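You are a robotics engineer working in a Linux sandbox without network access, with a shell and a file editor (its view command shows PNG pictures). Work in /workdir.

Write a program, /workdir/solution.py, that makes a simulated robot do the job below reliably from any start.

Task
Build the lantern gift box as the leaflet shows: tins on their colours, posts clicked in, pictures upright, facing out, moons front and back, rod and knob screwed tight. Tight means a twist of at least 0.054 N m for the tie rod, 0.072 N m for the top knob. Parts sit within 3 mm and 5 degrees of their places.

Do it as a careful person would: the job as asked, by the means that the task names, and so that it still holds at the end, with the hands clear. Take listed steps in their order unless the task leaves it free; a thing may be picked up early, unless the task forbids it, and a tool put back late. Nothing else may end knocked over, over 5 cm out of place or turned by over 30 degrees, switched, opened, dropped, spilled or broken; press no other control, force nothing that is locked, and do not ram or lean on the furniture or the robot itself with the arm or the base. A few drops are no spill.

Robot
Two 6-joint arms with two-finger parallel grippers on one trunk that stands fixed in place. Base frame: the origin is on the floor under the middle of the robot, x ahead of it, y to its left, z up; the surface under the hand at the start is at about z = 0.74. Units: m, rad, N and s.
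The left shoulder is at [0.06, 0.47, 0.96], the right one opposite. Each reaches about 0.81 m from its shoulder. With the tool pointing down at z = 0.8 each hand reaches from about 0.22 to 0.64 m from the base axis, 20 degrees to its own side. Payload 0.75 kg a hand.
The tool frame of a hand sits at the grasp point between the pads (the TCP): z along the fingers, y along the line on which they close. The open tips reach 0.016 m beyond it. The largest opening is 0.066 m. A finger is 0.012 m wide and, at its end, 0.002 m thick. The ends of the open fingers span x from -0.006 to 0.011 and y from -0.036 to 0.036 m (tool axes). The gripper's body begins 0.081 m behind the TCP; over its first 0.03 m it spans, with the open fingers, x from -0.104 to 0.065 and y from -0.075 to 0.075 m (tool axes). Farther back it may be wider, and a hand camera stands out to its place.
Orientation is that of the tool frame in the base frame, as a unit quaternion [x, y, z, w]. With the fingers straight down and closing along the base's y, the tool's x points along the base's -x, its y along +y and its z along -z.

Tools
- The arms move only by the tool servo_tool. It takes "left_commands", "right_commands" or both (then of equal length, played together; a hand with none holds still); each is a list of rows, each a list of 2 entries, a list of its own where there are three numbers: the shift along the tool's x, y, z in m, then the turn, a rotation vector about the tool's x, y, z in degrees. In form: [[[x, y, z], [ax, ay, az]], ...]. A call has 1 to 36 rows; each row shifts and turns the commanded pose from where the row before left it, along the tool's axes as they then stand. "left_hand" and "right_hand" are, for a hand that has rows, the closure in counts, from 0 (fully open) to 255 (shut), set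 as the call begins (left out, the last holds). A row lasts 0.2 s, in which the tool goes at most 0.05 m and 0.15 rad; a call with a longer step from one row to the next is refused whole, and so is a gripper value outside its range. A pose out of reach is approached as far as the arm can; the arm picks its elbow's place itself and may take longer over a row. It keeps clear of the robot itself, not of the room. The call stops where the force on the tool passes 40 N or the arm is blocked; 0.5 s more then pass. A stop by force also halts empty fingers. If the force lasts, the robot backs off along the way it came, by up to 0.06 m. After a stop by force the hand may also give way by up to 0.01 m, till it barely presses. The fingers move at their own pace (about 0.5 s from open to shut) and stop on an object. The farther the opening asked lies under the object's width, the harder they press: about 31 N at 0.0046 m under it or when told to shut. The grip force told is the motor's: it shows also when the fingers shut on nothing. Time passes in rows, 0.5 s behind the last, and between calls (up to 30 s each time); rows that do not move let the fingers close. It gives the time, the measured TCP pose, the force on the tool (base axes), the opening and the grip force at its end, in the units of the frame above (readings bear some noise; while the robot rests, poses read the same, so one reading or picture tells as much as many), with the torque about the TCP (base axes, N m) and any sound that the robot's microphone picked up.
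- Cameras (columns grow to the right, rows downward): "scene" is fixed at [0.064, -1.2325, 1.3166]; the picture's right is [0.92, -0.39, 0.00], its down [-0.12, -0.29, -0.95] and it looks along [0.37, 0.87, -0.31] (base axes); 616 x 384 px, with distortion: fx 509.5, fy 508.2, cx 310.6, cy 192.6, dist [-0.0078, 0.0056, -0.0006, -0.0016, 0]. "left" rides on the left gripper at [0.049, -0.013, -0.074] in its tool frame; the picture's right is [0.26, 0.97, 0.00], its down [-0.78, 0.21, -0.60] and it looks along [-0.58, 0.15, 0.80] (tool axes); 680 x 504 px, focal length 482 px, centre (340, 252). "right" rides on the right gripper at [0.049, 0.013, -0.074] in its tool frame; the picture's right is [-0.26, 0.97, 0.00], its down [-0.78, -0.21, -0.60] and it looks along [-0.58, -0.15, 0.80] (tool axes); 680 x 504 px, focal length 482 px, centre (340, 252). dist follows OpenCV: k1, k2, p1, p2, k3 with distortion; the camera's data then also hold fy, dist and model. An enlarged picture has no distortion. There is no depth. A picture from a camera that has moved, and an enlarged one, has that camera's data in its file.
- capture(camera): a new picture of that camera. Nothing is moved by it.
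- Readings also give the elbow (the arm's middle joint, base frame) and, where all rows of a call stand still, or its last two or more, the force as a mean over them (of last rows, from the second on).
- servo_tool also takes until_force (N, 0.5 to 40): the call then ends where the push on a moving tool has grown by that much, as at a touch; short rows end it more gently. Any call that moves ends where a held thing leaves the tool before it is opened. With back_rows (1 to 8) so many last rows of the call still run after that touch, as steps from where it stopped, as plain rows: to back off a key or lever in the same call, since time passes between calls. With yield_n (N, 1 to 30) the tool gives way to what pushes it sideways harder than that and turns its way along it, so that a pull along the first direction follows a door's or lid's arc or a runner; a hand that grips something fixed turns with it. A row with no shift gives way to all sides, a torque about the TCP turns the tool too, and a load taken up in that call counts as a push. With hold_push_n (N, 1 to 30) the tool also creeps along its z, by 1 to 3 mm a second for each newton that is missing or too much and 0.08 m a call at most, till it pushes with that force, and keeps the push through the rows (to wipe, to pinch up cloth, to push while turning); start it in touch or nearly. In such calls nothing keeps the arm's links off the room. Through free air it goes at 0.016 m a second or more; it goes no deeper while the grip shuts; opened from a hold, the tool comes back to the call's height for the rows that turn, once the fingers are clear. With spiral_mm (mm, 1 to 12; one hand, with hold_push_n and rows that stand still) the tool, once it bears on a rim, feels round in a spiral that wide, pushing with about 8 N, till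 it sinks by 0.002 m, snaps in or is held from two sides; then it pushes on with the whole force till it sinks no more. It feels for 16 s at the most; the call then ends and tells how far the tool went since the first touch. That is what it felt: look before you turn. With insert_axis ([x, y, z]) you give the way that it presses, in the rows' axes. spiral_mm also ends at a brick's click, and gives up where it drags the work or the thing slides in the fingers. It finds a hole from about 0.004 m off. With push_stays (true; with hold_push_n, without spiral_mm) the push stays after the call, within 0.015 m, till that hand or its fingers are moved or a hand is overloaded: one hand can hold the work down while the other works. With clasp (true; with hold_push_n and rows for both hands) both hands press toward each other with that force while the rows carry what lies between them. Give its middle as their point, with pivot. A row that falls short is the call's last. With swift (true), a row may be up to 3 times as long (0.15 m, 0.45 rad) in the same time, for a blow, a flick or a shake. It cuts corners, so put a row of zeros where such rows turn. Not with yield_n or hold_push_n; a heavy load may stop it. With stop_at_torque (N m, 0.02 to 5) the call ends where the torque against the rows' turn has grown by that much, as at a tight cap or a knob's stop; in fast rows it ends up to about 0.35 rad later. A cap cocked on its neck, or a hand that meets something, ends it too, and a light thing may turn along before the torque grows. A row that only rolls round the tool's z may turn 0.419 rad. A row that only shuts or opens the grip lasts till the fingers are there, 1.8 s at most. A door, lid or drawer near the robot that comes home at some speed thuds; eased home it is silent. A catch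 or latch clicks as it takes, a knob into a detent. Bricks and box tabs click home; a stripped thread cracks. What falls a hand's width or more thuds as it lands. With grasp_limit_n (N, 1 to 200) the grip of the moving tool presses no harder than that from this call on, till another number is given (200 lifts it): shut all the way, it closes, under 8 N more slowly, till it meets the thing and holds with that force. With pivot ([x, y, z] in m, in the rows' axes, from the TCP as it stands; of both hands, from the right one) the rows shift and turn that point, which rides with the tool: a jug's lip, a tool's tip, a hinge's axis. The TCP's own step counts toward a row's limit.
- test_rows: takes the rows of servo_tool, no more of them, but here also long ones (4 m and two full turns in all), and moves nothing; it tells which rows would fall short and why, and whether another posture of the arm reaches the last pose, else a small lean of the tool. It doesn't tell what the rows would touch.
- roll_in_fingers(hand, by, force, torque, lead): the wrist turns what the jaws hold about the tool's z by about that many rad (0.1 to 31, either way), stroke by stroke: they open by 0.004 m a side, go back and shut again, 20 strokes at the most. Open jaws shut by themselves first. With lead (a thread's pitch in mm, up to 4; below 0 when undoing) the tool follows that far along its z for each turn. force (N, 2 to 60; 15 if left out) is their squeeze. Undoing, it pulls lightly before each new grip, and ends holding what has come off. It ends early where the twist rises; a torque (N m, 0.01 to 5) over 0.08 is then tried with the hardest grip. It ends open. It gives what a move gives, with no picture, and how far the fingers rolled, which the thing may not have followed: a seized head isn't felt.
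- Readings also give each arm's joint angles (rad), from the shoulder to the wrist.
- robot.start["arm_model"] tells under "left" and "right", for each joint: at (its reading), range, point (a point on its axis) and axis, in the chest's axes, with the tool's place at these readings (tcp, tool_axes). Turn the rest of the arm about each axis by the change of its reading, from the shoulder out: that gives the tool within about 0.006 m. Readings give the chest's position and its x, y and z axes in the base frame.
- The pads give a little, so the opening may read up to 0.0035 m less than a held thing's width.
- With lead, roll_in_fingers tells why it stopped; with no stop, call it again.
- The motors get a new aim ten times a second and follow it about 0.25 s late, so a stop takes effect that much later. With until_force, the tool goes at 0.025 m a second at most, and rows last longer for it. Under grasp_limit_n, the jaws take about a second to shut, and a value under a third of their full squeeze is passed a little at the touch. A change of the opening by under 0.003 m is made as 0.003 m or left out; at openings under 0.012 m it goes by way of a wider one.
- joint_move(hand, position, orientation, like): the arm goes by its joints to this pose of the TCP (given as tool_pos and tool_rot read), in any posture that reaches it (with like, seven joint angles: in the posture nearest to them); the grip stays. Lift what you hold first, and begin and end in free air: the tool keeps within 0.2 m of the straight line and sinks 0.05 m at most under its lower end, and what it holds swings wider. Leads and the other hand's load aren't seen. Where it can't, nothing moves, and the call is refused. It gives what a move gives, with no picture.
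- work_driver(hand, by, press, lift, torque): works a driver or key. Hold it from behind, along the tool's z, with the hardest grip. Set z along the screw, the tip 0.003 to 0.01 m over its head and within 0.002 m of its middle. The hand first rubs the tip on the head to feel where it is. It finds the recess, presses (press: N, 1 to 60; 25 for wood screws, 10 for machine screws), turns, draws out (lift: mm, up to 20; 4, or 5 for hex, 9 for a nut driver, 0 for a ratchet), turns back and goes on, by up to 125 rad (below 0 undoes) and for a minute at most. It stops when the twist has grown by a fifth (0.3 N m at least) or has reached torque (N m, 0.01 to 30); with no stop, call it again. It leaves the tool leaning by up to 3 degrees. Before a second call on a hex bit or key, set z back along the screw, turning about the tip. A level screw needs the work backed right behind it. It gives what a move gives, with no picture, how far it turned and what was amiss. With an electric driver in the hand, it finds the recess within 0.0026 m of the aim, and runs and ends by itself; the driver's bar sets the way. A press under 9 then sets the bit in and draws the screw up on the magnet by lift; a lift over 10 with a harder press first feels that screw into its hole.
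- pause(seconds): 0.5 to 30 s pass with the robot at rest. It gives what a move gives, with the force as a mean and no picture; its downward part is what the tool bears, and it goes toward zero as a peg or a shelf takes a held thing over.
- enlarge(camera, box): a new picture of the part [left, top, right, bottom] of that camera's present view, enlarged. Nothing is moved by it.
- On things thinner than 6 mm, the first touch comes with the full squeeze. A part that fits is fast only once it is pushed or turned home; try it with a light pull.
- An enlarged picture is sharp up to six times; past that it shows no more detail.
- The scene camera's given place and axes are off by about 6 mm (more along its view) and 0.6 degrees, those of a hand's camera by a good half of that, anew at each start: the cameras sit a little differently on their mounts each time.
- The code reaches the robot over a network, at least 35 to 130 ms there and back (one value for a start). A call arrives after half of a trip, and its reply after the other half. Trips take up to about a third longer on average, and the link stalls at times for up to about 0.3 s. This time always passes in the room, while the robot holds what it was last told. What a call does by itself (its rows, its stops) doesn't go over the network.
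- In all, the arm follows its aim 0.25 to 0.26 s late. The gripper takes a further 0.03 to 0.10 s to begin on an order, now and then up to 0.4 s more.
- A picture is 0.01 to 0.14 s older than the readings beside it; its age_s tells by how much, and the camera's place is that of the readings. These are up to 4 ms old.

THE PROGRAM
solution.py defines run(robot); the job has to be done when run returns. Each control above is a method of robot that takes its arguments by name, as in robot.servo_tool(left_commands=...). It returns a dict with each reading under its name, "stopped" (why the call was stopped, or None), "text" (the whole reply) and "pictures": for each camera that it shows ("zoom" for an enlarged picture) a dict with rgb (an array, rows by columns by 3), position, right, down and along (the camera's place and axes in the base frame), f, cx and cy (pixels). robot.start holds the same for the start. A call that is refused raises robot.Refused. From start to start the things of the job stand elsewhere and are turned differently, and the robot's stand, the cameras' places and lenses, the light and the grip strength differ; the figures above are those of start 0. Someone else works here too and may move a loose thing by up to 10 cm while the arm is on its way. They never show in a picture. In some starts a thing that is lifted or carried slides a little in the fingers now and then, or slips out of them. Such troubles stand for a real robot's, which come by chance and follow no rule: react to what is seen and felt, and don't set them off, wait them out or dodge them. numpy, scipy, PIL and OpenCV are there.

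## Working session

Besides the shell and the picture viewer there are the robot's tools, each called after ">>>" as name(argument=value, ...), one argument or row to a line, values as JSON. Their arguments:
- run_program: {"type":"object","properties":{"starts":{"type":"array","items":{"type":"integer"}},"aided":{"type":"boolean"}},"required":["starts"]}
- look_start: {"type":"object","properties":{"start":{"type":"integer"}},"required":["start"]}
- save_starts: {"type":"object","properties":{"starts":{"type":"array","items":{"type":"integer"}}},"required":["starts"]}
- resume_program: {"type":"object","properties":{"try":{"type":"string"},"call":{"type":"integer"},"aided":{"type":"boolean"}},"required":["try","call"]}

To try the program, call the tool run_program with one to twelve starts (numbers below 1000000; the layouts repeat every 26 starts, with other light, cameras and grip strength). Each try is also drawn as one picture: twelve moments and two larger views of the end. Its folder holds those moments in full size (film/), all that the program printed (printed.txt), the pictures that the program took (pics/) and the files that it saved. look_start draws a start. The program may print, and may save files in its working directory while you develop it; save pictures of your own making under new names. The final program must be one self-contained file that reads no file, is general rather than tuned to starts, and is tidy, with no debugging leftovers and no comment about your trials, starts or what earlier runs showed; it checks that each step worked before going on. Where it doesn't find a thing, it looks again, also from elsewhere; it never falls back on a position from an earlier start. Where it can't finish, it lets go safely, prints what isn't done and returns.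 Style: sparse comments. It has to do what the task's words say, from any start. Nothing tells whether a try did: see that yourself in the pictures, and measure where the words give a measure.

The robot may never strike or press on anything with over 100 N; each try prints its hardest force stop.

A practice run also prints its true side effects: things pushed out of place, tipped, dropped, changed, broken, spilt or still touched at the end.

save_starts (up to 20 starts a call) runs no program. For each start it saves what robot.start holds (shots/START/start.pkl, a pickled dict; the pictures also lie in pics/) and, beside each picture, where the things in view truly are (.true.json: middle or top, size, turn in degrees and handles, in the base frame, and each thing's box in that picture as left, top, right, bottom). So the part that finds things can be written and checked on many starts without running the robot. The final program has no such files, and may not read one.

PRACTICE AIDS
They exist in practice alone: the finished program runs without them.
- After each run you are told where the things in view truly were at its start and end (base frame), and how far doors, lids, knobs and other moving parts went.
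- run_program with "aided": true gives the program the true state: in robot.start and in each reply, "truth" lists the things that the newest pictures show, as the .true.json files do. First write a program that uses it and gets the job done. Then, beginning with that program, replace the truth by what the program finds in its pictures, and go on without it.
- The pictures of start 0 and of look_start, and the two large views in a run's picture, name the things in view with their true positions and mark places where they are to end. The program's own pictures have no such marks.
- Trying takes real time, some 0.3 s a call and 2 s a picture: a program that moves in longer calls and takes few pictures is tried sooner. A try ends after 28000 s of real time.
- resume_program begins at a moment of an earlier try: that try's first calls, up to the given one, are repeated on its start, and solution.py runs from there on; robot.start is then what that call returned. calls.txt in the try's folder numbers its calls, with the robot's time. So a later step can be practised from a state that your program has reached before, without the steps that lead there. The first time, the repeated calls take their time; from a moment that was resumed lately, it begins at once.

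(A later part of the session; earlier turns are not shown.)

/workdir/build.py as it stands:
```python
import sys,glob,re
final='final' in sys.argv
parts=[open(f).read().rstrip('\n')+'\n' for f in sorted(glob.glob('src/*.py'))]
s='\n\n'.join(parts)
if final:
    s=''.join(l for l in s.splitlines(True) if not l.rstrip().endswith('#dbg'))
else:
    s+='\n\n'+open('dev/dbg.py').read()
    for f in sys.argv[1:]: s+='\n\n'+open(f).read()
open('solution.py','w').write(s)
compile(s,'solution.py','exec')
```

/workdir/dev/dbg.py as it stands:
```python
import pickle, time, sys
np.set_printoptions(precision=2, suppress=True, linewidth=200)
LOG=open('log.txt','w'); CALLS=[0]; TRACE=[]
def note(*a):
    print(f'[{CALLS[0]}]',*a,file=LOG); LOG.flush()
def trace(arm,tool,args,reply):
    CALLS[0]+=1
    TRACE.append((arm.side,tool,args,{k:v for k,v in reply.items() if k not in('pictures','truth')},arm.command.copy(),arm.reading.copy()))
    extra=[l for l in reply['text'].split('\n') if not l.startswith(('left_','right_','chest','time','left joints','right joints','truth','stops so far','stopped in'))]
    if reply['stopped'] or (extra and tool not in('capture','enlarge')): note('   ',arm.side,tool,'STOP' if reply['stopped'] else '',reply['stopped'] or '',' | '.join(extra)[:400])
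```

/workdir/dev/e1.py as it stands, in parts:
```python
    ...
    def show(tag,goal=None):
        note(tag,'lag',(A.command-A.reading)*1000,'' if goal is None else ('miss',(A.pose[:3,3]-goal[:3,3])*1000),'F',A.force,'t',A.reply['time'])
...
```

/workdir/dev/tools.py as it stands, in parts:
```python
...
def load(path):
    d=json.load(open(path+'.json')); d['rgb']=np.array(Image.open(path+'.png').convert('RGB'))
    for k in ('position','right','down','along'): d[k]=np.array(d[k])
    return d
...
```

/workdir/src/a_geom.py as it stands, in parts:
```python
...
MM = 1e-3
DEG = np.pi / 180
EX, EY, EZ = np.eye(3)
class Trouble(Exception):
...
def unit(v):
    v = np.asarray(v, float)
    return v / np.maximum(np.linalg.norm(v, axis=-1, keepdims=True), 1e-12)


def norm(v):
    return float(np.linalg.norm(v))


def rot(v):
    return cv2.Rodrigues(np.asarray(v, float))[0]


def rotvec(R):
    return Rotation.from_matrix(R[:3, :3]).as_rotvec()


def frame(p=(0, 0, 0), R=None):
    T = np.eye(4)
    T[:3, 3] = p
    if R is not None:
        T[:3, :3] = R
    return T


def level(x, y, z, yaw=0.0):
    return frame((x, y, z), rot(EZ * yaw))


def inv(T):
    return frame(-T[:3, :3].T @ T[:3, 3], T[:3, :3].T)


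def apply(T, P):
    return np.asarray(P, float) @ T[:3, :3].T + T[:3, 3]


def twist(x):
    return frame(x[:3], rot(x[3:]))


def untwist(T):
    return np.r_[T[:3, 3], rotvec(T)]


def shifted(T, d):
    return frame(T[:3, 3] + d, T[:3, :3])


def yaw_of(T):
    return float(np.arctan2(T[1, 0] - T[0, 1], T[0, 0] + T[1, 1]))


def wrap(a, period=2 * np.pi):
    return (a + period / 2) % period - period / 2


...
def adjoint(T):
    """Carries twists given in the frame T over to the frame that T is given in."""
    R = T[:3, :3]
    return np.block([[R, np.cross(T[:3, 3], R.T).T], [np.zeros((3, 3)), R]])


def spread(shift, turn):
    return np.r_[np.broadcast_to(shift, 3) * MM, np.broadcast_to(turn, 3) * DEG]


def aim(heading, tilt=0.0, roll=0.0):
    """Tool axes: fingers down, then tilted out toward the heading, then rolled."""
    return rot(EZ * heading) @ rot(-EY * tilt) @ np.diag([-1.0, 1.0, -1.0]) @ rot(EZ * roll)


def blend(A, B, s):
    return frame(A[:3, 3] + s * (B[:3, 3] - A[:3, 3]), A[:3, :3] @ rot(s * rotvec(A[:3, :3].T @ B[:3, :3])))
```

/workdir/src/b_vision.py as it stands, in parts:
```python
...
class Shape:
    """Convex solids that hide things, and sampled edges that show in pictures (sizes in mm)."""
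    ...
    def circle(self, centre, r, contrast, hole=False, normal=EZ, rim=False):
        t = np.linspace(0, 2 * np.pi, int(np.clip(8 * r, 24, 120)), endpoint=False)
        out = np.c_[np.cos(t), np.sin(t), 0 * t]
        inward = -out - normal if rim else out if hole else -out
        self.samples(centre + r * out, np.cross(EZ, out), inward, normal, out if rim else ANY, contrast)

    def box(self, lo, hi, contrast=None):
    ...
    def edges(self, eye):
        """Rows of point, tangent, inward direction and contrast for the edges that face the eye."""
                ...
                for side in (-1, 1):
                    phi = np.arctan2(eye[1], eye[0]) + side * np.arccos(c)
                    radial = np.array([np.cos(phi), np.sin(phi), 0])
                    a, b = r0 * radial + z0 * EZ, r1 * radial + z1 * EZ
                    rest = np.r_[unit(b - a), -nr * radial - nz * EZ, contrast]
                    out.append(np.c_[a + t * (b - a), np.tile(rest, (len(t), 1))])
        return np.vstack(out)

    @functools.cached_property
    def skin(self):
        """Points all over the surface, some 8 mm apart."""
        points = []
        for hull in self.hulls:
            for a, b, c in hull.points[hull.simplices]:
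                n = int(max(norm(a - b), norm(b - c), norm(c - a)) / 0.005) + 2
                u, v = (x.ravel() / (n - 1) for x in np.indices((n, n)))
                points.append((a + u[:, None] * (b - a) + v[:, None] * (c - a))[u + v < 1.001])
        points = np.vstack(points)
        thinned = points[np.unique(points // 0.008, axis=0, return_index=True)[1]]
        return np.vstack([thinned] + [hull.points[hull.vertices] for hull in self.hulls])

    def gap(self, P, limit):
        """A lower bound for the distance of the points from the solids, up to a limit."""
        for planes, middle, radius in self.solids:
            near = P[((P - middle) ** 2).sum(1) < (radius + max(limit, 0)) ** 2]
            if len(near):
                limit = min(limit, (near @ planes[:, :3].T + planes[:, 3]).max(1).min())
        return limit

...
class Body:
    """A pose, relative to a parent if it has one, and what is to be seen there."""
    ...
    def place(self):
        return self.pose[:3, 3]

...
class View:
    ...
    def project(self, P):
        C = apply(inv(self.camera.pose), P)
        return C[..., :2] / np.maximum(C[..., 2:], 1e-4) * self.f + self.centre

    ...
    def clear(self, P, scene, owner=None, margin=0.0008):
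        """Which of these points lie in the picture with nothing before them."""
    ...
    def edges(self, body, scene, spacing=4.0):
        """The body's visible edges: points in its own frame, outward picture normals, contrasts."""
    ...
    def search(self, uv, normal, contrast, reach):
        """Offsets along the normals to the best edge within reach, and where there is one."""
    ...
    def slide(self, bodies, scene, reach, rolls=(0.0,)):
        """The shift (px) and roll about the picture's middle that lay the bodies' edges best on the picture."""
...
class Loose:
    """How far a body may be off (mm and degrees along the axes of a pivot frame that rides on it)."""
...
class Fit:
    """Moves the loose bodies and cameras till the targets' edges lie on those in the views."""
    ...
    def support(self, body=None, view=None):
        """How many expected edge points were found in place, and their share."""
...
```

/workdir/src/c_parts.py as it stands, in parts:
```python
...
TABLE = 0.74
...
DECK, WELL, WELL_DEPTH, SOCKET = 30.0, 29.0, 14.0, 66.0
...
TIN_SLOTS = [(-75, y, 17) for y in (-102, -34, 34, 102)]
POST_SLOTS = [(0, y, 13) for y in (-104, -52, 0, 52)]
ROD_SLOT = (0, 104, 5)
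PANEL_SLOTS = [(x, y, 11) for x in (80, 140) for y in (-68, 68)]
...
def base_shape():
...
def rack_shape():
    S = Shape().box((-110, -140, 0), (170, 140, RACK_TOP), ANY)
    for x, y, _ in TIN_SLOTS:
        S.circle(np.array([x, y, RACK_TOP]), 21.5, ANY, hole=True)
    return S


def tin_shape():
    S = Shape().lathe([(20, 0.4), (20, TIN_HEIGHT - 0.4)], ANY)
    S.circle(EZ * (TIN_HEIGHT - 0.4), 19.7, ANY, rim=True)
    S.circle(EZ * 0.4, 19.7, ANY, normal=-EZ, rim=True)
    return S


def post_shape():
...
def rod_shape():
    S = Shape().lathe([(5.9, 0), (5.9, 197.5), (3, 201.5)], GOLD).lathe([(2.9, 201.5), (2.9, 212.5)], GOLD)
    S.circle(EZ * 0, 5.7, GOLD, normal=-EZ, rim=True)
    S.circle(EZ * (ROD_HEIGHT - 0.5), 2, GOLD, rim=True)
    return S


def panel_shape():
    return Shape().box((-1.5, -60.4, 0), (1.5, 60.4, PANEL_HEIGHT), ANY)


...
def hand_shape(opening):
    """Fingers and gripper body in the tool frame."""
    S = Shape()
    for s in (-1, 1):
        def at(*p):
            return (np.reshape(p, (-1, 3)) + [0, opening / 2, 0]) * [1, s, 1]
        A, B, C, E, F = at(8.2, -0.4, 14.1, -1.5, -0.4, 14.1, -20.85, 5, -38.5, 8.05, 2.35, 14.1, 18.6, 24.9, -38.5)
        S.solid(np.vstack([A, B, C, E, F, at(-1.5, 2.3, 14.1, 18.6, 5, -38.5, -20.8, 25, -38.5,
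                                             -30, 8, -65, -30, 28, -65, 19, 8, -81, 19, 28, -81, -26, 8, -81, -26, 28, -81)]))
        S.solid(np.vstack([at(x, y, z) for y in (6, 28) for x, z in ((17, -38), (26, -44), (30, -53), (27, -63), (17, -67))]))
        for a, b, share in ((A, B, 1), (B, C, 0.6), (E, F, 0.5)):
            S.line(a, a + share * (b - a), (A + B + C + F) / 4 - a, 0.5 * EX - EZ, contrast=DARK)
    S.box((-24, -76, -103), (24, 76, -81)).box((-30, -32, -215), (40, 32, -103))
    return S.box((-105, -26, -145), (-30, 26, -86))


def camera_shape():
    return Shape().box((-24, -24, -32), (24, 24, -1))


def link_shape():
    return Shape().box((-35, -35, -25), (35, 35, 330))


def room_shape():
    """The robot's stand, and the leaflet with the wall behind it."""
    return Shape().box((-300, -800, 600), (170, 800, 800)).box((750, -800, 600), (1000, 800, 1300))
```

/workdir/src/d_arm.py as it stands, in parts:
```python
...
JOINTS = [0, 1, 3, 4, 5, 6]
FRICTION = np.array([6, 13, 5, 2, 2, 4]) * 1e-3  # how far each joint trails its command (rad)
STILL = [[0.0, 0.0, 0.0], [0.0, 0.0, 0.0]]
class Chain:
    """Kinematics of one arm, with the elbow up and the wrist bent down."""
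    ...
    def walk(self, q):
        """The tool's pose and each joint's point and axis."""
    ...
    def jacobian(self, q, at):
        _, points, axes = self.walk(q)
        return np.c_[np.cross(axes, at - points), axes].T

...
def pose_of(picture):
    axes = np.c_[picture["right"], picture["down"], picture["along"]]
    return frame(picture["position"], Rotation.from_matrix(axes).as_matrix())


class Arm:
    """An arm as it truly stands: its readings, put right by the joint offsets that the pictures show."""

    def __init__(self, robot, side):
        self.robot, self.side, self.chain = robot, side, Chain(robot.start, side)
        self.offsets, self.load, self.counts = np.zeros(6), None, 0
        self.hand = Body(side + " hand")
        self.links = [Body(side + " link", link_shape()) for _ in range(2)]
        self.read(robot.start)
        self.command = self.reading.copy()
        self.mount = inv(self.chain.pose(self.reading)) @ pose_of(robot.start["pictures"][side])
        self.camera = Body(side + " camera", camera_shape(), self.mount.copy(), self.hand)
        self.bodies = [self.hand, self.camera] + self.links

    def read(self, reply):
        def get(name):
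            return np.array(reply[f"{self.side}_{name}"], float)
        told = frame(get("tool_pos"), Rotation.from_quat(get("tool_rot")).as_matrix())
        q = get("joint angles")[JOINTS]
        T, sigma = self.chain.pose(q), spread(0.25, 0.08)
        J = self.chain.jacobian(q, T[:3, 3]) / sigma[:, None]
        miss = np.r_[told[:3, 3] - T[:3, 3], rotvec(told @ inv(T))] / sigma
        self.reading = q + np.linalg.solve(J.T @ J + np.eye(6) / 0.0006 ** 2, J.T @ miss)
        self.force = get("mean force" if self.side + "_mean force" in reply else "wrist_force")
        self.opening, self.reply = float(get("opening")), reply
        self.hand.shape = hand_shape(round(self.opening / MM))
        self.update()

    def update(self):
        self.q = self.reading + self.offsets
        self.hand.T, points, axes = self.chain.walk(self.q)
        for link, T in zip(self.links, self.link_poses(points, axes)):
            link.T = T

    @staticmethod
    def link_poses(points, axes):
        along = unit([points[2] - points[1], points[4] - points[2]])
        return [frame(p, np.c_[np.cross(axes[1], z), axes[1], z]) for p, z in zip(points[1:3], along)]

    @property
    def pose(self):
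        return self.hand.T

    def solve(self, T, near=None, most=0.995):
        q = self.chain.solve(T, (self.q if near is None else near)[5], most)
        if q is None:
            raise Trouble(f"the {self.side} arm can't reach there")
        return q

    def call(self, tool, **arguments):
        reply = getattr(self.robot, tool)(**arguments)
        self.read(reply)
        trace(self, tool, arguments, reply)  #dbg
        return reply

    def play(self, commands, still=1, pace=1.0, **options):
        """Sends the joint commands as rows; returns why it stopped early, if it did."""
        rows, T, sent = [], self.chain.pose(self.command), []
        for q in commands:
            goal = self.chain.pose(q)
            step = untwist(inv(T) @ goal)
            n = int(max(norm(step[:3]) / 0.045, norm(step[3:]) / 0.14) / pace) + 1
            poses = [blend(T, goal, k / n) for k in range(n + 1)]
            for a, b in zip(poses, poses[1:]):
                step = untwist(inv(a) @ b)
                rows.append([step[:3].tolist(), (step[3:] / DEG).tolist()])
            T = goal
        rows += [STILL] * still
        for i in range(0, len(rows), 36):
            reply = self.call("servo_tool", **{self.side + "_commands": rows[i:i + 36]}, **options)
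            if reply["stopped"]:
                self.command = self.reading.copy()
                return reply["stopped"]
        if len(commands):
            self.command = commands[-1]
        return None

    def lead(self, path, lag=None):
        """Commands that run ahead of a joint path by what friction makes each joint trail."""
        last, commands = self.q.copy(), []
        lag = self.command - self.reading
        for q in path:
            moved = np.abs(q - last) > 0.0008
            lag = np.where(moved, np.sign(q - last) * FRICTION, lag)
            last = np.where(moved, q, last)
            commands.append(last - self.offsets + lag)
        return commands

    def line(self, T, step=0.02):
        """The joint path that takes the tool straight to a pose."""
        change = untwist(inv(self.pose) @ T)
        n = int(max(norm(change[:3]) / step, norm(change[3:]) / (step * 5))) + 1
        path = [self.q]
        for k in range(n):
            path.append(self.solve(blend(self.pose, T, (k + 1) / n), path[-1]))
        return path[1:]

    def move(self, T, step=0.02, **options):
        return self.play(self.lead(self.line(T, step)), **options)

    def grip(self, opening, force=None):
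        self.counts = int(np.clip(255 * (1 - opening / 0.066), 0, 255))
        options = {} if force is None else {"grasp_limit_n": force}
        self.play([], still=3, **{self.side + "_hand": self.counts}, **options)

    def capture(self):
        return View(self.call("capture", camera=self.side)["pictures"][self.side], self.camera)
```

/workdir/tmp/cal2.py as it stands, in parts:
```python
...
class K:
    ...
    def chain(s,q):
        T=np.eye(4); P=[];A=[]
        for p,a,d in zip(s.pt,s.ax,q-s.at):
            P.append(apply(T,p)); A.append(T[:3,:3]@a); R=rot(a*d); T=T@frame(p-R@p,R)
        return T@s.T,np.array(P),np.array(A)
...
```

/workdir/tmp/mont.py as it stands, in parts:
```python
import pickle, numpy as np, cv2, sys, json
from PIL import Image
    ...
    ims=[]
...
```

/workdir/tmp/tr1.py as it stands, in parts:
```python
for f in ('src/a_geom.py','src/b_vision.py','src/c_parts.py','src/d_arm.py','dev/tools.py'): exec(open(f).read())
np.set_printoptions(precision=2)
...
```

View /workdir/tmp/m.png

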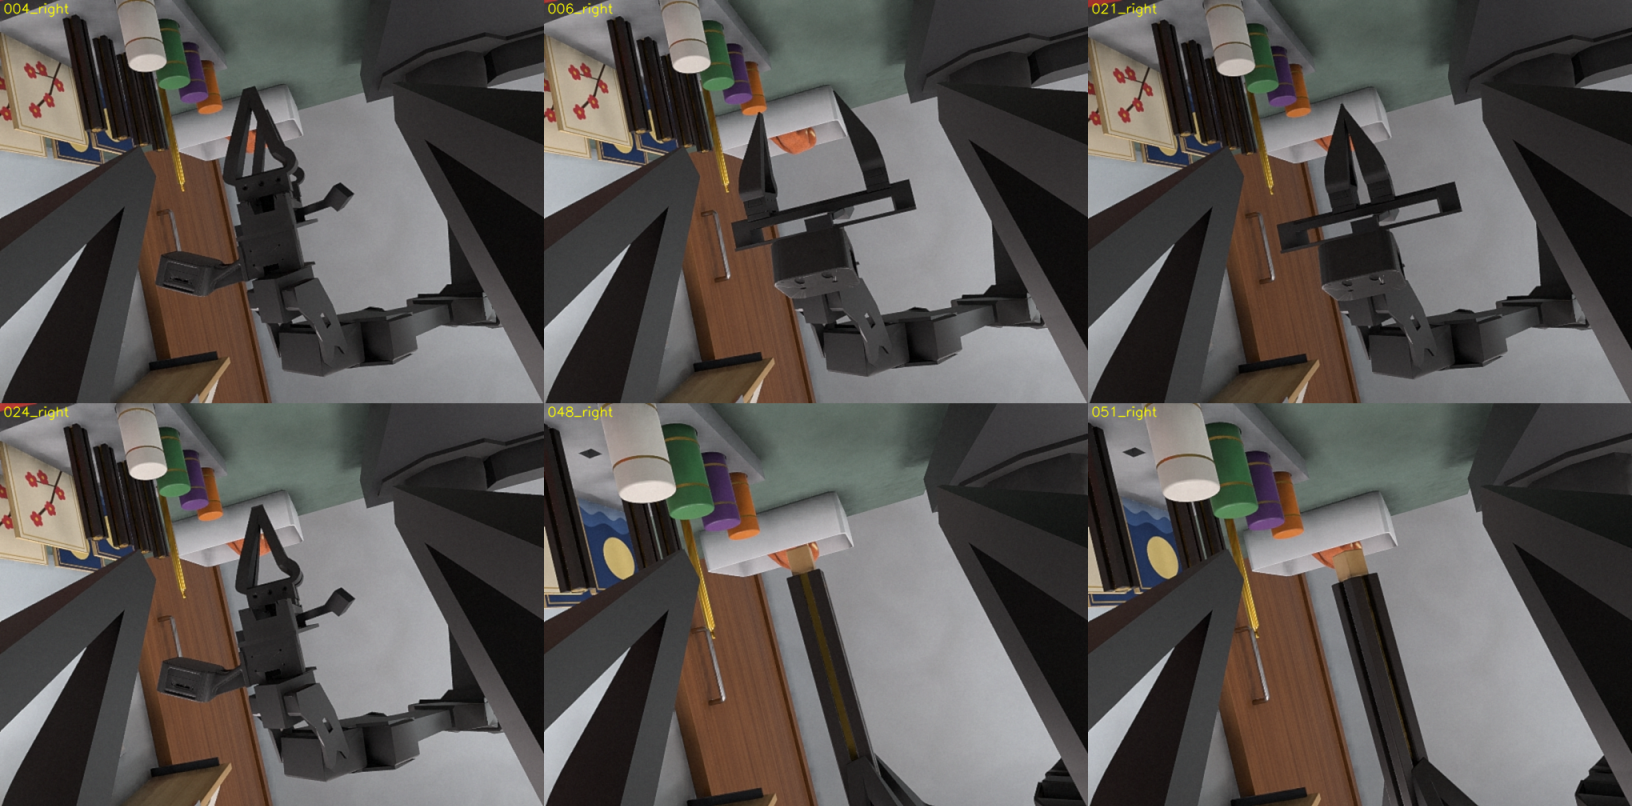

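```bash
cd /workdir && python - <<'EOF'
s=open('src/c_parts.py').read()
s=s.replace('''    return S.box((-105, -26, -145), (-30, 26, -86))''','''    return S.box((-105, -26, -145), (-30, 26, -86)).box((24, -22, -106), (62, 22, -88))''')
s=s.replace('Shape().box((-24, -24, -32), (24, 24, -1))','Shape().box((-9, -9, -19), (9, 9, -1))')
open('src/c_parts.py','w').write(s)
s=open('src/d_arm.py').read()
i=s.index('class Arm:')
s=s[:i]+'''class Arm:
    """An arm as it truly stands: its readings, put right by the joint offsets that the pictures show."""

    def __init__(self, robot, side):
        self.robot, self.side, self.chain = robot, side, Chain(robot.start, side)
        self.offsets, self.slack, self.load, self.mate = np.zeros(6), np.zeros(6), None, None
        self.hand = Body(side + " hand")
        self.links = [Body(side + " link", link_shape()) for _ in range(2)]
        self.read(robot.start)
        self.command = self.reading.copy()
        mount = inv(self.chain.pose(self.reading)) @ pose_of(robot.start["pictures"][side])
        self.camera = Body(side + " camera", camera_shape(), mount, self.hand)
        self.bodies = [self.hand, self.camera] + self.links

    def read(self, reply):
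        def get(name):
            return np.array(reply[f"{self.side}_{name}"], float)
        told = frame(get("tool_pos"), Rotation.from_quat(get("tool_rot")).as_matrix())
        q = get("joint angles")[JOINTS]
        T, sigma = self.chain.pose(q), spread(0.25, 0.08)
        J = self.chain.jacobian(q, T[:3, 3]) / sigma[:, None]
        miss = np.r_[told[:3, 3] - T[:3, 3], rotvec(told @ inv(T))] / sigma
        self.reading = q + np.linalg.solve(J.T @ J + np.eye(6) / 0.0006 ** 2, J.T @ miss)
        self.force = get("mean force" if self.side + "_mean force" in reply else "wrist_force")
        self.opening = float(get("opening"))
        self.hand.shape = hand_shape(round(self.opening / MM))
        self.update()

    def update(self):
        self.q = self.reading + self.offsets
        self.hand.T, points, axes = self.chain.walk(self.q)
        for link, T in zip(self.links, self.link_poses(points, axes)):
            link.T = T

    @staticmethod
    def link_poses(points, axes):
        along = unit([points[2] - points[1], points[4] - points[2]])
        return [frame(p, np.c_[np.cross(axes[1], z), axes[1], z]) for p, z in zip(points[1:3], along)]

    @property
    def pose(self):
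        return self.chain.pose(self.q)

    def solve(self, T, near=None):
        q = self.chain.solve(T, (self.q if near is None else near)[5], 0.996)
        if q is None:
            raise Trouble(f"the {self.side} arm can't reach there")
        return q

    def call(self, tool, **arguments):
        self.reply = getattr(self.robot, tool)(**arguments)
        self.read(self.reply)
        self.mate.read(self.reply)
        trace(self, tool, arguments, self.reply)  #dbg
        return self.reply

    def rebase(self):
        """After a stop the command lies at the measured pose, where the arm's weight bears on its friction."""
        self.command, self.slack = self.reading.copy(), np.array([0.0, 1, 1, 0, 0, 0])

    def send(self, rows, **options):
        for i in range(0, len(rows), 36):
            if self.call("servo_tool", **{self.side + "_commands": rows[i:i + 36]}, **options)["stopped"]:
                self.rebase()
                return self.reply["stopped"]
        return None

    def follow(self, path, still=1, pace=1.0, extra=0.0, **options):
        """Goes along a joint path, the commands running ahead by what friction makes each joint trail."""
        rows, last, slack, command = [], self.q.copy(), self.slack, self.command + extra
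        T, travel = self.chain.pose(self.command), np.zeros(6)
        for q in path:
            step = np.where(np.abs(q - last) > 0.0009, q - last, 0)
            edge = np.where(step == 0, slack, np.sign(step))
            command = command + step + (edge - slack) * FRICTION
            last, slack, travel = last + step, edge, travel + np.abs(step)
            goal = self.chain.pose(command)
            rows += rows_between(T, goal, pace)
            T = goal
        stopped = self.send(rows + [STILL] * still, **options)
        if not stopped:
            self.slack = np.where(travel > 0.03, slack, np.clip(slack + (last - self.q) / FRICTION, -1, 1))
            self.command = self.reading + np.clip(command - self.reading, -0.06, 0.06)
        return stopped

    def line(self, T, step=0.02):
        """The joint path that takes the tool straight to a pose."""
        start = self.pose
        change = untwist(inv(start) @ T)
        n = int(max(norm(change[:3]) / step, norm(change[3:]) / (step * 5))) + 1
        path = [self.q]
        for k in range(n):
            path.append(self.solve(blend(start, T, (k + 1) / n), path[-1]))
        return path[1:]

    def move(self, T, step=0.02, **options):
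        return self.follow(self.line(T, step), **options)

    def settle(self, T, at=None, within=(1.0, 1.0, 1.5), tries=6):
        """Corrects the pose till the point `at` of the goal is met within so many mm."""
        at = T[:3, 3] if at is None else at
        goal, extra = self.solve(T), 0.0
        for n in range(tries + 1):
            miss = apply(self.pose @ inv(T), at) - at
            if n == tries or (norm(miss / MM / within) < 1 and norm(rotvec(self.pose @ inv(T))) < 1.0 * DEG):
                note("      settle", n, miss / MM, rotvec(self.pose @ inv(T)) / DEG)  #dbg
                return miss
            before = self.q
            if self.follow([goal], still=2, extra=extra):
                raise Trouble(f"the {self.side} arm met something")
            stuck = (np.abs(goal - self.q) > 0.002) & (np.abs(self.q - before) < 0.001)
            extra = stuck * np.sign(goal - self.q) * FRICTION * 0.3

    def grip(self, opening, force=200):
        counts = int(np.clip(255 * (1 - opening / 0.066), 0, 255))
        self.send([STILL] * (3 if force == 200 else 6), grasp_limit_n=force, **{self.side + "_hand": counts})

    def capture(self):
        return View(self.call("capture", camera=self.side)["pictures"][self.side], self.camera)


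def rows_between(A, B, pace=1.0):
    change = untwist(inv(A) @ B)
    n = int(max(norm(change[:3]) / 0.045, norm(change[3:]) / 0.14) / pace) + 1
    poses = [blend(A, B, k / n) for k in range(n + 1)]
    steps = [untwist(inv(a) @ b) for a, b in zip(poses, poses[1:])]
    return [[step[:3].tolist(), (step[3:] / DEG).tolist()] for step in steps]


class Calibration:
    """Joint offsets, camera mounts and landmark poses from the places where the cameras saw the landmarks."""

    def __init__(self, arms):
        self.arms, self.sightings, self.marks = arms, [], {}
        self.mounts = {arm: (arm.camera.T.copy(), np.diag(spread((3.5, 3.5, 5), 0.35) ** 2)) for arm in arms}

    def add(self, arm, body, covariance):
        mark = self.marks.setdefault(body, Body(body.name, T=body.pose.copy()))
        self.sightings.append((arm, arm.reading.copy(), mark, inv(body.pose) @ arm.camera.pose, covariance))

    def forget(self, body):
        """What was seen of the body still counts, but says nothing of where it is from now on."""
        self.marks.pop(body, None)

    def solve(self):
        marks = list(dict.fromkeys(s[2] for s in self.sightings))
        size = 24 + 6 * len(marks)
        for _ in range(5):
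            H, g, misses = np.zeros((size, size)), np.zeros(size), []

            def term(miss, covariance, blocks, robust=False):
                J, W = np.zeros((6, size)), np.linalg.inv(covariance)
                for i, block in blocks:
                    J[:, i:i + 6] = block
                W = W / (1 + robust * miss @ W @ miss / 20)
                H[:] += J.T @ W @ J
                g[:] -= J.T @ W @ miss
            for k, arm in enumerate(self.arms):
                mount, covariance = self.mounts[arm]
                term(arm.offsets, np.diag(np.array([1.2, 1, 1, 2.5, 2.5, 3]) * DEG) ** 2, [(12 * k, np.eye(6))])
                term(untwist(inv(mount) @ arm.camera.T), covariance, [(12 * k + 6, np.eye(6))])
            for k, mark in enumerate(marks):
                flat = level(*mark.place[:2], TABLE, yaw_of(mark.T))
                term(untwist(inv(flat) @ mark.T), np.diag(spread((500, 500, 1), (0.1, 0.1, 90)) ** 2), [(24 + 6 * k, np.eye(6))])
            for arm, reading, mark, seen, covariance in self.sightings:
                q = reading + arm.offsets
                camera = arm.chain.pose(q) @ arm.camera.T
                J = np.kron(np.eye(2), camera[:3, :3].T) @ arm.chain.jacobian(q, camera[:3, 3])
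                noise = covariance + J @ J.T * 0.0006 ** 2 + np.diag(spread(0.15, 0.02) ** 2)
                miss, i = untwist(inv(mark.T @ seen) @ camera), 12 * self.arms.index(arm)
                term(miss, noise, [(i, J), (i + 6, np.eye(6)), (24 + 6 * marks.index(mark), -adjoint(inv(seen)))], _ > 1)
                misses.append(miss @ np.linalg.solve(noise, miss))  #dbg
            steps = np.linalg.solve(H, g).reshape(-1, 6)
            for k, arm in enumerate(self.arms):
                arm.offsets = arm.offsets + steps[2 * k]
                arm.camera.T = arm.camera.T @ twist(steps[2 * k + 1])
            for mark, step in zip(marks, steps[4:]):
                mark.T = mark.T @ twist(step)
        self.misses = np.array(misses)  #dbg
        for arm in self.arms:
            arm.update()
        for body, mark in self.marks.items():
            body.T = mark.T.copy()
'''
open('src/d_arm.py','w').write(s)
EOF
cat > src/e_cell.py <<'EOF'
# ---------------------------------------------------------------- moving about and looking

class Cell:
    """Both arms and the things around them."""

    def __init__(self, robot):
        self.left, self.right = self.arms = Arm(robot, "left"), Arm(robot, "right")
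        self.left.mate, self.right.mate = self.right, self.left
        self.calibration = Calibration(self.arms)
        self.room = Body("room", room_shape())
        self.things = []
        self.dice = np.random.default_rng(0)

    @property
    def scene(self):
        return self.things + self.left.bodies + self.right.bodies

    def gap(self, arm, q, ignore=(), opening=None, limit=0.03, load=True):
        """How near the arm, at these joint angles, and its load come to anything else."""
        T, points, axes = arm.chain.walk(q)
        hand = arm.hand.shape if opening is None else hand_shape(round(opening / MM))
        clouds = [apply(T, hand.skin), apply(T @ arm.camera.T, arm.camera.shape.skin)]
        if load and arm.load is not None:
            clouds.append(apply(T @ arm.load.T, arm.load.shape.skin))
        clouds += [apply(pose, link.shape.skin[::3]) for pose, link in zip(arm.link_poses(points, axes), arm.links)]
        others = [b for b in self.things + [self.room] + arm.mate.bodies if b is not arm.load and b not in ignore]
        poses = [b.pose for b in others]
        middles = np.array([apply(pose, b.shape.ball[0]) for b, pose in zip(others, poses)])
        radii = np.array([b.shape.ball[1] for b in others])
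        for P in clouds:
            lo, hi = P.min(0), P.max(0)
            limit = min(limit, lo[2] - TABLE)
            apart = np.linalg.norm(np.maximum(0, np.maximum(lo - middles, middles - hi)), axis=1) - radii
            for i in np.flatnonzero(apart < limit + 0.02):
                more = 0.015 if others[i] in arm.mate.bodies else 0.0
                limit = others[i].shape.gap(apply(inv(poses[i]), P), limit + more) - more
        return limit

    def route(self, arm, goal, margin=0.022):
        """A joint path to the goal that keeps clear of everything."""
        start = arm.q
        ends = [(arm.chain.pose(q)[:3, 3], self.gap(arm, q)) for q in (start, goal)]

        def leg(a, b):
            n = int(np.abs((b - a) * [0.6, 0.6, 0.5, 0.3, 0.3, 0.14]).sum() / 0.03) + 1
            return [a + (b - a) * (k + 1) / n for k in range(n)]

        @functools.lru_cache(None)
        def free(a, b):
            path = leg(np.array(a), np.array(b))
            for q in path[1::2] + path[::2]:
                p = arm.chain.pose(q)[:3, 3]
                need = min([margin] + [gap - 0.3 * abs(gap) - 0.001 + 0.15 * norm(p - end) for end, gap in ends])
                if self.gap(arm, q, limit=margin + 1e-6) < need:
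                    return False
            return True

        def raised(q, height, aside=(0, 0, 0)):
            T = shifted(arm.chain.pose(q), EZ * height + aside)
            inward = unit((arm.chain.shoulder - T[:3, 3]) * [1, 1, 0])
            for back in np.arange(0, 0.2, 0.01):
                found = arm.chain.solve(shifted(T, inward * back), q[5])
                if found is not None:
                    return found
            return q

        def ways():
            yield []
            heights = (0, 0.05, 0.1, 0.16, 0.23)
            for a, b in sorted(itertools.product(heights, heights), key=sum)[1:]:
                yield [raised(q, h) for q, h in ((start, a), (goal, b)) if h]
            for _ in range(120):
                a, b, c = self.dice.choice(heights, 3)
                middle = raised(start + self.dice.uniform() * (goal - start), c, self.dice.normal(0, 0.09, 3) * [1, 1, 0])
                yield [raised(start, a), middle, raised(goal, b)]

        for vias in ways():
            stops = [start] + vias + [goal]
            if all(free(tuple(a), tuple(b)) for a, b in zip(stops, stops[1:])):
                return [leg(a, b) for a, b in zip(stops, stops[1:])]
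        raise Trouble(f"no free way for the {arm.side} arm")

    def travel(self, arm, goal, still=3):
        path = []
        for leg in self.route(arm, goal):
            path += leg + leg[-1:]
        if arm.follow(path, still=still):
            raise Trouble(f"the {arm.side} arm met something on its way")

    def viewpoint(self, arm, points, azimuths, distances=(0.27,), tilts=(10, 0, 25, 40), hidden=()):
        """Joint angles from which the arm's camera sees most of the points, for the first azimuths that serve."""
        points = np.reshape(points, (-1, 3))
        lens = View({"rgb": np.zeros((504, 680, 3), np.uint8), "f": 482.0, "cx": 340.0, "cy": 252.0}, Body("lens"))
        blockers = [b for b in self.things + arm.mate.bodies if b not in hidden and b is not arm.load]
        best = (-np.inf, None)
        for n, (azimuth, distance, tilt) in enumerate(itertools.product(azimuths, distances, tilts)):
            R = aim(azimuth * DEG, tilt * DEG)
            T = frame(points.mean(0) - R @ apply(arm.camera.T, EZ * distance), R)
            q = arm.chain.solve(T, 0.0, 0.97)
            if q is not None and 1 - 0.002 * n > best[0]:
                lens.camera.T = T @ arm.camera.T
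                score = lens.clear(points, blockers).mean() - 0.002 * n
                if score > best[0] and self.gap(arm, q) >= 0.025:
                    best = (score, q)
        if best[1] is None:
            raise Trouble(f"the {arm.side} hand finds no place to look from")
        return best[1]

    def align(self, view, body, targets, reach):
        """Turns a body about the camera so that the targets' edges lie roughly on the picture's."""
        rolls = np.arange(-6, 7, 1.5) * DEG if reach > 45 else (0.0,)
        shift, roll = view.slide(targets, self.scene, reach, rolls)
        turn = rot(np.array([-shift[1], shift[0], 0]) / view.f) @ rot(EZ * roll)
        camera = view.camera.pose
        body.T = body.T @ inv(body.pose) @ camera @ frame(R=turn) @ inv(camera) @ body.pose

    def sight(self, arm, view, body, targets, reach=15, least=0.5):
        """Measures a landmark from the camera and hands that to the calibration."""
        before = body.T.copy()
        self.align(view, body, targets, reach)
        loose = Loose(body, 20, 5, inv(body.pose) @ arm.camera.pose)
        fit = Fit([view], targets, [loose], self.scene, (12, 8, 5, 3, 2))
        hits, share = fit.support()
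        good = hits > 60 and share > least
        note("   sight", arm.side, body.name, hits, round(share, 2), untwist(inv(before) @ body.T) / spread(1, 1))  #dbg
        snap(view, targets, self.scene, "sight")  #dbg
        if good:
            self.calibration.add(arm, body, fit.covariance(body))
        body.T = before
        return good

    def measure_mount(self, arm, views):
        """Finds the camera's place on the hand from where the open fingers show."""
        nominal = arm.camera.T.copy()
        shift = np.median([view.slide([arm.hand], [], 45)[0] for view in views], 0)
        loose = Loose(arm.camera, (3.5, 3.5, 5), 0.35)
        arm.camera.T = nominal @ frame(np.r_[-shift / views[0].f * 0.1, 0])
        fit = Fit(views, [arm.hand], [loose], [], (20, 12, 6, 3, 2))
        note("   mount", arm.side, loose.offset / spread(1, 1), fit.support())  #dbg
        if fit.support()[1] > 0.5:
            self.calibration.mounts[arm] = arm.camera.T.copy(), fit.covariance(arm.camera) + np.diag(spread(0.3, 0.1) ** 2)
        else:
            arm.camera.T = nominal
EOF
python - <<'EOF'
s=open('/workdir/src/b_vision.py').read()
s=s.replace('''    def gap(self, P, limit):''','''    @functools.cached_property
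    def ball(self):
        points = np.vstack([hull.points for hull in self.hulls])
        middle = (points.min(0) + points.max(0)) / 2
        return middle, np.linalg.norm(points - middle, axis=1).max()

    def gap(self, P, limit):''')
open('/workdir/src/b_vision.py','w').write(s)
EOF
cat >> dev/dbg.py <<'EOF'
SNAPS=[0]
def snap(view,bodies,scene,tag=''):
    im=view.rgb.copy()
    for b in bodies:
        if b.shape is None: continue
        P,n,c=view.edges(b,scene)
        if not len(P): continue
        uv=view.project(apply(b.pose,P)); sc=max(1,view.f/480)**.5; o,ok=view.search(uv,n,c,2*sc); ok&=np.abs(o)<.9*sc
        for u,k in zip(uv,ok): cv2.circle(im,(int(u[0]*16),int(u[1]*16)),11,(0,255,255) if k else (255,0,255),-1,cv2.LINE_AA,4)
    SNAPS[0]+=1
    cv2.imwrite(f's{CALLS[0]:04d}_{SNAPS[0]}_{tag}.jpg',im[...,::-1],[1,92])
def truths(robot,name): return [t for t in robot.start['truth'] if t['name']==name]
EOF
cat tmp/mm.py
```

```text
import sys; sys.path.insert(0,'/workdir/tmp')
from mont import *
cols=int(sys.argv[1]); sc=float(sys.argv[2])
ims=[]
for f in sys.argv[3:]:
    i=np.array(Image.open(f).convert('RGB')).copy()
    cv2.putText(i,f.split('/')[-1][:-4],(4,16),cv2.FONT_HERSHEY_SIMPLEX,0.55,(255,255,0),1,cv2.LINE_AA)
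    ims.append(i)
mont(ims,cols,'/workdir/tmp/m.png',sc)
```

```bash
cd /workdir && cat > src/g_job.py <<'EOF'
# ---------------------------------------------------------------- the job

BENCH = np.array([0.28, 0.0])  # where both hands reach the box with their fingers upright


class Job(Cell):
    def rest(self, arm):
        side = 1 if arm is self.left else -1
        self.travel(arm, arm.solve(frame((0.3, 0.4 * side, 1.08), aim(-0.2 * side)), np.zeros(6)), still=0)

    def calibrate(self, arm, body, targets, focus, views):
        for n, (azimuths, distance, tilts) in enumerate(views):
            self.travel(arm, self.viewpoint(arm, focus, azimuths, (distance, distance + 0.05), tilts), still=4)
            if self.sight(arm, arm.capture(), body, targets, 60):
                self.calibration.solve()

    def slide_base(self):
        """Pinches the web between two wells and slides the base to the bench."""
        arm, base = self.right, self.base
        start = base.T.copy()
        square_on = yaw_of(start) - wrap(yaw_of(start) - yaw_of(self.rack.T), np.pi / 2)
        end = level(*BENCH, TABLE, yaw_of(start) - wrap(yaw_of(start), np.pi / 2))
        x = apply(inv(self.rack.T), start[:3, 3])[0]
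        skin = base.shape.skin[base.shape.skin[:, 2] > 0.01]

        def way(y):
            lane = [level(*apply(self.rack.T, (at, y, 0))[:2], TABLE, square_on) for at in (x - 0.02, min(x - 0.03, -0.225))]
            stops = [start] + lane + [end]
            return [blend(a, b, s) for a, b in zip(stops, stops[1:])
                    for s in np.linspace(0, 1, int(norm(untwist(inv(a) @ b) * [1, 1, 1, 0, 0, 0.15]) / 0.012) + 2)[1:]]

        def room(poses):
            return [min(b.shape.gap(apply(inv(b.pose) @ T, skin), 0.03) for b in self.things if b is not base) for T in poses]
        poses = max((way(y) for y in np.arange(-0.24, -0.3, -0.01)), key=lambda poses: -np.mean(np.exp(-np.array(room(poses)) / 0.005)))
        grips = []
        for tilt, k, side in itertools.product((10, 20, 30, 36), range(4), (-1, 1)):
            G = level(0, 0, 0, k * np.pi / 2) @ frame(np.array([side * WELL - 3, 0, DECK + 5]) * MM, aim(0, tilt * DEG))
            path = [arm.chain.solve(T @ G, 0.0, 0.97) for T in [shifted(start, EZ * 0.04), start] + poses[::4] + [end]]
            if all(q is not None for q in path):
                grips.append((tilt + 20 * np.abs(path)[:, 3].max() + 3 * side, G, path[0]))
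        _, G, above = min(grips, key=lambda g: g[0])
        arm.grip(0.042)
        self.travel(arm, above)
        arm.settle(shifted(start @ G, EZ * 0.022), within=(2, 2, 3))
        arm.move(start @ G, 0.005)
        arm.settle(start @ G, within=(2, 2, 1.5))
        arm.grip(0.0)
        note("pinch", arm.opening, arm.force)  #dbg
        path = [arm.q]
        for T in poses:
            path.append(arm.solve(shifted(T @ G, EZ * 0.002), path[-1]))
        stopped = arm.follow(path[1:])
        note("dragged", stopped, arm.force, untwist(inv(end @ G) @ arm.pose) / spread(1, 1))  #dbg
        T = arm.pose @ inv(G)
        self.calibration.forget(base)
        base.T = level(*T[:2, 3], TABLE, yaw_of(T))
        arm.grip(0.036)
        arm.move(shifted(arm.pose, EZ * 0.05))
        arm.grip(0.066)
EOF
cat > dev/aided.py <<'EOF'
def guess(job,robot):
    g=lambda n:truths(robot,n)
    b=g('lantern base')[0]; job.base=Body('base',base_shape(),level(*b['centre'][:2],.74,b['yaw']*DEG))
    posts=np.array(sorted([t['centre'] for t in g('corner post')],key=lambda c:c[1])); rod=np.array(g('tie rod')[0]['centre'])
    d=rod-posts[0]; yaw=np.arctan2(-d[0],d[1]); c=(posts.sum(0)+rod)/5
    rack=job.rack=Body('rack',rack_shape(),level(c[0],c[1],.74,yaw))
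    job.tins=[Body('tin',tin_shape(),frame(np.array(p)*MM),rack) for p in TIN_SLOTS]
    job.posts=[Body('post',post_shape(),frame(np.array(p)*MM),rack) for p in POST_SLOTS]
    job.rod=Body('rod',rod_shape(),frame(np.array(ROD_SLOT)*MM),rack)
    job.panels=[Body('panel',panel_shape(),frame(np.array(p)*MM,rot(EY*DEG*(2.7 if p[0]>100 else 0))),rack) for p in PANEL_SLOTS]
    job.roofs=[]
    for n,h,t in (('large roof',94,52),('small roof',54,35)):
        b=g(n)[0]; job.roofs.append(Body(n,Shape().box((-h,-h,0),(h,h,12)).box((-20,-20,0),(20,20,t)),level(*b['centre'][:2],.749,b['yaw']*DEG)))
    job.things=[job.base,rack,job.rod]+job.tins+job.posts+job.panels+job.roofs
def survey(job):
    L,R=job.arms
    job.rest(R)
    stock=job.tins+job.posts+[job.rod,job.rack]+job.panels[:2]
    for arm,body,tg,focus,views in ((L,job.rack,stock,apply(job.rack.T,(-.02,0,.08)),[((-30,),.36,(0,)),((-85,-70),.33,(10,)),((15,0),.36,(25,10)),((-40,),.3,(30,20))]),
            (R,job.base,[job.base],job.base.place+[0,0,.03],[((40,),.33,(0,10)),((100,85),.3,(10,20)),((-5,10),.3,(20,10)),((50,),.24,(35,25))])):
        V=[]
        for az,d,t in views:
            job.travel(arm,job.viewpoint(arm,focus,az,(d,d+.05),t),still=4); v=arm.capture(); V.append((v,arm.reply))
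        job.measure_mount(arm,[v for v,_ in V])
        for v,r in V:
            arm.read(r)
            if job.sight(arm,v,body,tg,60): job.calibration.solve()
        note(arm.side,arm.offsets/DEG,job.calibration.misses)
        if arm is L: job.rest(L)
def save(job,name):
    import copyreg
    for a in job.arms: a.robot,r=None,a.robot; a.reply,a.keep=None,a.reply
    keep=[a.__dict__.pop('keep') for a in job.arms]
    S=dict(calls=CALLS[0],arms=[dict(offsets=a.offsets,slack=a.slack,command=a.command,mount=a.camera.T,prior=job.calibration.mounts[a],load=None if a.load is None else job.things.index(a.load)) for a in job.arms],
        things=[(b.T,None if b.parent is None else (job.things+[a.hand for a in job.arms]).index(b.parent)) for b in job.things],
        sight=[(job.arms.index(a),q,id(m),m.T,s,c) for a,q,m,s,c in job.calibration.sightings],marks={job.things.index(b):id(m) for b,m in job.calibration.marks.items()})
    pickle.dump(S,open(name+'.pkl','wb'))
    for a,k in zip(job.arms,keep): a.robot=r; a.reply=k
    note('SAVED',name)
EOF
cat > dev/e3.py <<'EOF'
def run(robot):
    job=Job(robot); guess(job,robot); L,R=job.arms; t0=time.time()
    survey(job); note('survey',time.time()-t0)
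    shots=[]
    def shoot(arm,focus,az,d,tilts,zooms=()):
        try: job.travel(arm,job.viewpoint(arm,focus,az,(d,d+.04),tilts),still=4)
        except Trouble as e: return note(e)
        v=arm.capture(); shots.append((arm.reply['pictures'][arm.side],arm.camera.pose))
        for P,k in zooms:
            u=v.project(np.array(P)); w=np.array([340,252])/k; u=np.clip(u,w,[680,504]-w)
            shots.append((arm.call('enlarge',camera=arm.side,box=[int(x) for x in np.r_[u-w,u+w]])['pictures']['zoom'],arm.camera.pose))
    big,small=[r.place+[0,0,.03] for r in job.roofs]; knob=np.array([.47,-.35,.765])
    for az,t in (((20,),(15,)),((60,45),(38,30)),((-20,-10),(38,30))): shoot(R,big,az,.3,t,[(big,3)])
    for az,t in (((30,),(0,)),((100,85),(38,30)),((-20,-10),(38,30))): shoot(R,(small+knob)/2,az,.3,t,[(small,3),(knob,4)])
    pickle.dump(shots,open('shots.pkl','wb'))
    job.slide_base()
    c=job.base.place+[0,0,.03]
    job.calibrate(R,job.base,[job.base],c,[((70,),.28,(15,)),((130,120),.28,(10,))]); job.rest(R)
    job.calibrate(L,job.base,[job.base],c,[((-70,),.28,(15,)),((-130,-120),.28,(10,)),((-20,),.25,(0,))])
    note(L.offsets/DEG,R.offsets/DEG,job.calibration.misses); note(job.base.place*1000,yaw_of(job.base.T)/DEG,job.rack.place*1000,time.time()-t0)
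    rng=np.random.default_rng(0); job.rest(R)
    for k in range(10):
        G=frame((.28+rng.uniform(-.07,.07),rng.uniform(-.07,.07),rng.uniform(.86,.95)),aim(-1.57,.35))
        job.travel(L,L.solve(G)); note('go',(L.pose-G)[:3,3]*1000); L.settle(G,G[:3,3]-[0,0,.1])
EOF
python build.py dev/aided.py dev/e3.py
```

```text
(no output)
```

>>> run_program(
  starts=[0],
  aided=true,
)

```text
start 0: the program crashed; ended at 16 s after 4 calls; force stops 0; side effects: none; picture: runs/012_start0/film.png
truly, at the start (base frame, m): lantern base middle [0.548, -0.011, 0.76], turned -102.0 degrees; tea tin middle [0.447, 0.213, 0.799], turned -90.0 degrees; tea tin middle [0.447, 0.349, 0.799], turned -90.0 degrees; tea tin middle [0.447, 0.145, 0.799], turned -90.0 degrees; tea tin middle [0.447, 0.281, 0.799], turned -90.0 degrees; moon panel middle [0.602, 0.316, 0.815], turned -90.0 degrees; blossom panel middle [0.602, 0.18, 0.815], turned -90.0 degrees; moon panel middle [0.665, 0.316, 0.815], turned -90.0 degrees; blossom panel middle [0.665, 0.18, 0.815], turned -90.0 degrees; large roof middle [0.635, -0.305, 0.775], turned -91.0 degrees; small roof middle [0.428, -0.205, 0.766], turned 127.0 degrees; corner post middle [0.522, 0.3, 0.825], turned -90.0 degrees; corner post middle [0.522, 0.248, 0.825], turned -90.0 degrees; corner post middle [0.522, 0.196, 0.825], turned -90.0 degrees; corner post middle [0.522, 0.144, 0.825], turned -90.0 degrees; tie rod middle [0.522, 0.352, 0.852], turned -90.0 degrees
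truly, at the end (base frame, m): lantern base middle [0.548, -0.011, 0.76], turned -102.0 degrees; tea tin middle [0.447, 0.213, 0.799], turned -90.0 degrees; tea tin middle [0.447, 0.349, 0.799], turned -90.0 degrees; tea tin middle [0.447, 0.145, 0.799], turned -90.0 degrees; tea tin middle [0.447, 0.281, 0.799], turned -90.0 degrees; moon panel middle [0.602, 0.316, 0.815], turned -90.0 degrees; blossom panel middle [0.602, 0.18, 0.815], turned -90.0 degrees; moon panel middle [0.665, 0.316, 0.815], turned -90.0 degrees; blossom panel middle [0.665, 0.18, 0.815], turned -90.0 degrees; large roof middle [0.635, -0.305, 0.775], turned -91.0 degrees; small roof middle [0.428, -0.205, 0.766], turned 127.0 degrees; corner post middle [0.522, 0.3, 0.825], turned -90.0 degrees; corner post middle [0.522, 0.248, 0.825], turned -90.0 degrees; corner post middle [0.522, 0.196, 0.825], turned -90.0 degrees; corner post middle [0.522, 0.144, 0.825], turned -90.0 degrees; tie rod middle [0.522, 0.352, 0.852], turned -90.0 degrees
Traceback (most recent call last):
  File "solution.py", line 1088, in run
    survey(job); note('survey',time.time()-t0)
    ~~~~~~^^^^^
  File "solution.py", line 1067, in survey
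    job.travel(arm,job.viewpoint(arm,focus,az,(d,d+.05),t),still=4); v=arm.capture(); V.append((v,arm.reply))
                                                                       ~~~~~~~~~~~^^
  File "solution.py", line 748, in capture
    return View(self.call("capture", camera=self.side)["pictures"][self.side], self.camera)
                ~~~~~~~~~^^^^^^^^^^^^^^^^^^^^^^^^^^^^^
  File "solution.py", line 681, in call
    self.read(self.reply)
    ~~~~~~~~~^^^^^^^^^^^^
  File "solution.py", line 647, in read
    told = frame(get("tool_pos"), Rotation.from_quat(get("tool_rot")).as_matrix())
                 ~~~^^^^^^^^^^^^
  File "solution.py", line 646, in get
    return np.array(reply[f"{self.side}_{name}"], float)
                    ~~~~~^^^^^^^^^^^^^^^^^^^^^^^
KeyError: 'left_tool_pos'
```

>>> run_program(
  starts=[0],
  aided=true,
)

```text
start 0: the program ran to its end; ended at 371 s after 128 calls; force stops 0; side effects: none; picture: runs/013_start0/film.png
truly, at the start (base frame, m): lantern base middle [0.548, -0.011, 0.76], turned -102.0 degrees; tea tin middle [0.447, 0.213, 0.799], turned -90.0 degrees; tea tin middle [0.447, 0.349, 0.799], turned -90.0 degrees; tea tin middle [0.447, 0.145, 0.799], turned -90.0 degrees; tea tin middle [0.447, 0.281, 0.799], turned -90.0 degrees; moon panel middle [0.602, 0.316, 0.815], turned -90.0 degrees; blossom panel middle [0.602, 0.18, 0.815], turned -90.0 degrees; moon panel middle [0.665, 0.316, 0.815], turned -90.0 degrees; blossom panel middle [0.665, 0.18, 0.815], turned -90.0 degrees; large roof middle [0.635, -0.305, 0.775], turned -91.0 degrees; small roof middle [0.428, -0.205, 0.766], turned 127.0 degrees; corner post middle [0.522, 0.3, 0.825], turned -90.0 degrees; corner post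 middle [0.522, 0.248, 0.825], turned -90.0 degrees; corner post middle [0.522, 0.196, 0.825], turned -90.0 degrees; corner post middle [0.522, 0.144, 0.825], turned -90.0 degrees; tie rod middle [0.522, 0.352, 0.852], turned -90.0 degrees
truly, at the end (base frame, m): lantern base middle [0.283, -0.006, 0.76], turned -90.0 degrees; tea tin middle [0.447, 0.213, 0.799], turned -90.0 degrees; tea tin middle [0.447, 0.349, 0.799], turned -90.0 degrees; tea tin middle [0.447, 0.145, 0.799], turned -90.0 degrees; tea tin middle [0.447, 0.281, 0.799], turned -90.0 degrees; moon panel middle [0.602, 0.316, 0.815], turned -90.0 degrees; blossom panel middle [0.602, 0.18, 0.815], turned -90.0 degrees; moon panel middle [0.665, 0.316, 0.815], turned -90.0 degrees; blossom panel middle [0.665, 0.18, 0.815], turned -90.0 degrees; large roof middle [0.635, -0.305, 0.775], turned -91.0 degrees; small roof middle [0.428, -0.205, 0.766], turned 127.0 degrees; corner post middle [0.522, 0.3, 0.825], turned -90.0 degrees; corner post middle [0.522, 0.248, 0.825], turned -90.0 degrees; corner post middle [0.522, 0.196, 0.825], turned -90.0 degrees; corner post middle [0.522, 0.144, 0.825], turned -90.0 degrees; tie rod middle [0.522, 0.352, 0.852], turned -90.0 degrees
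```

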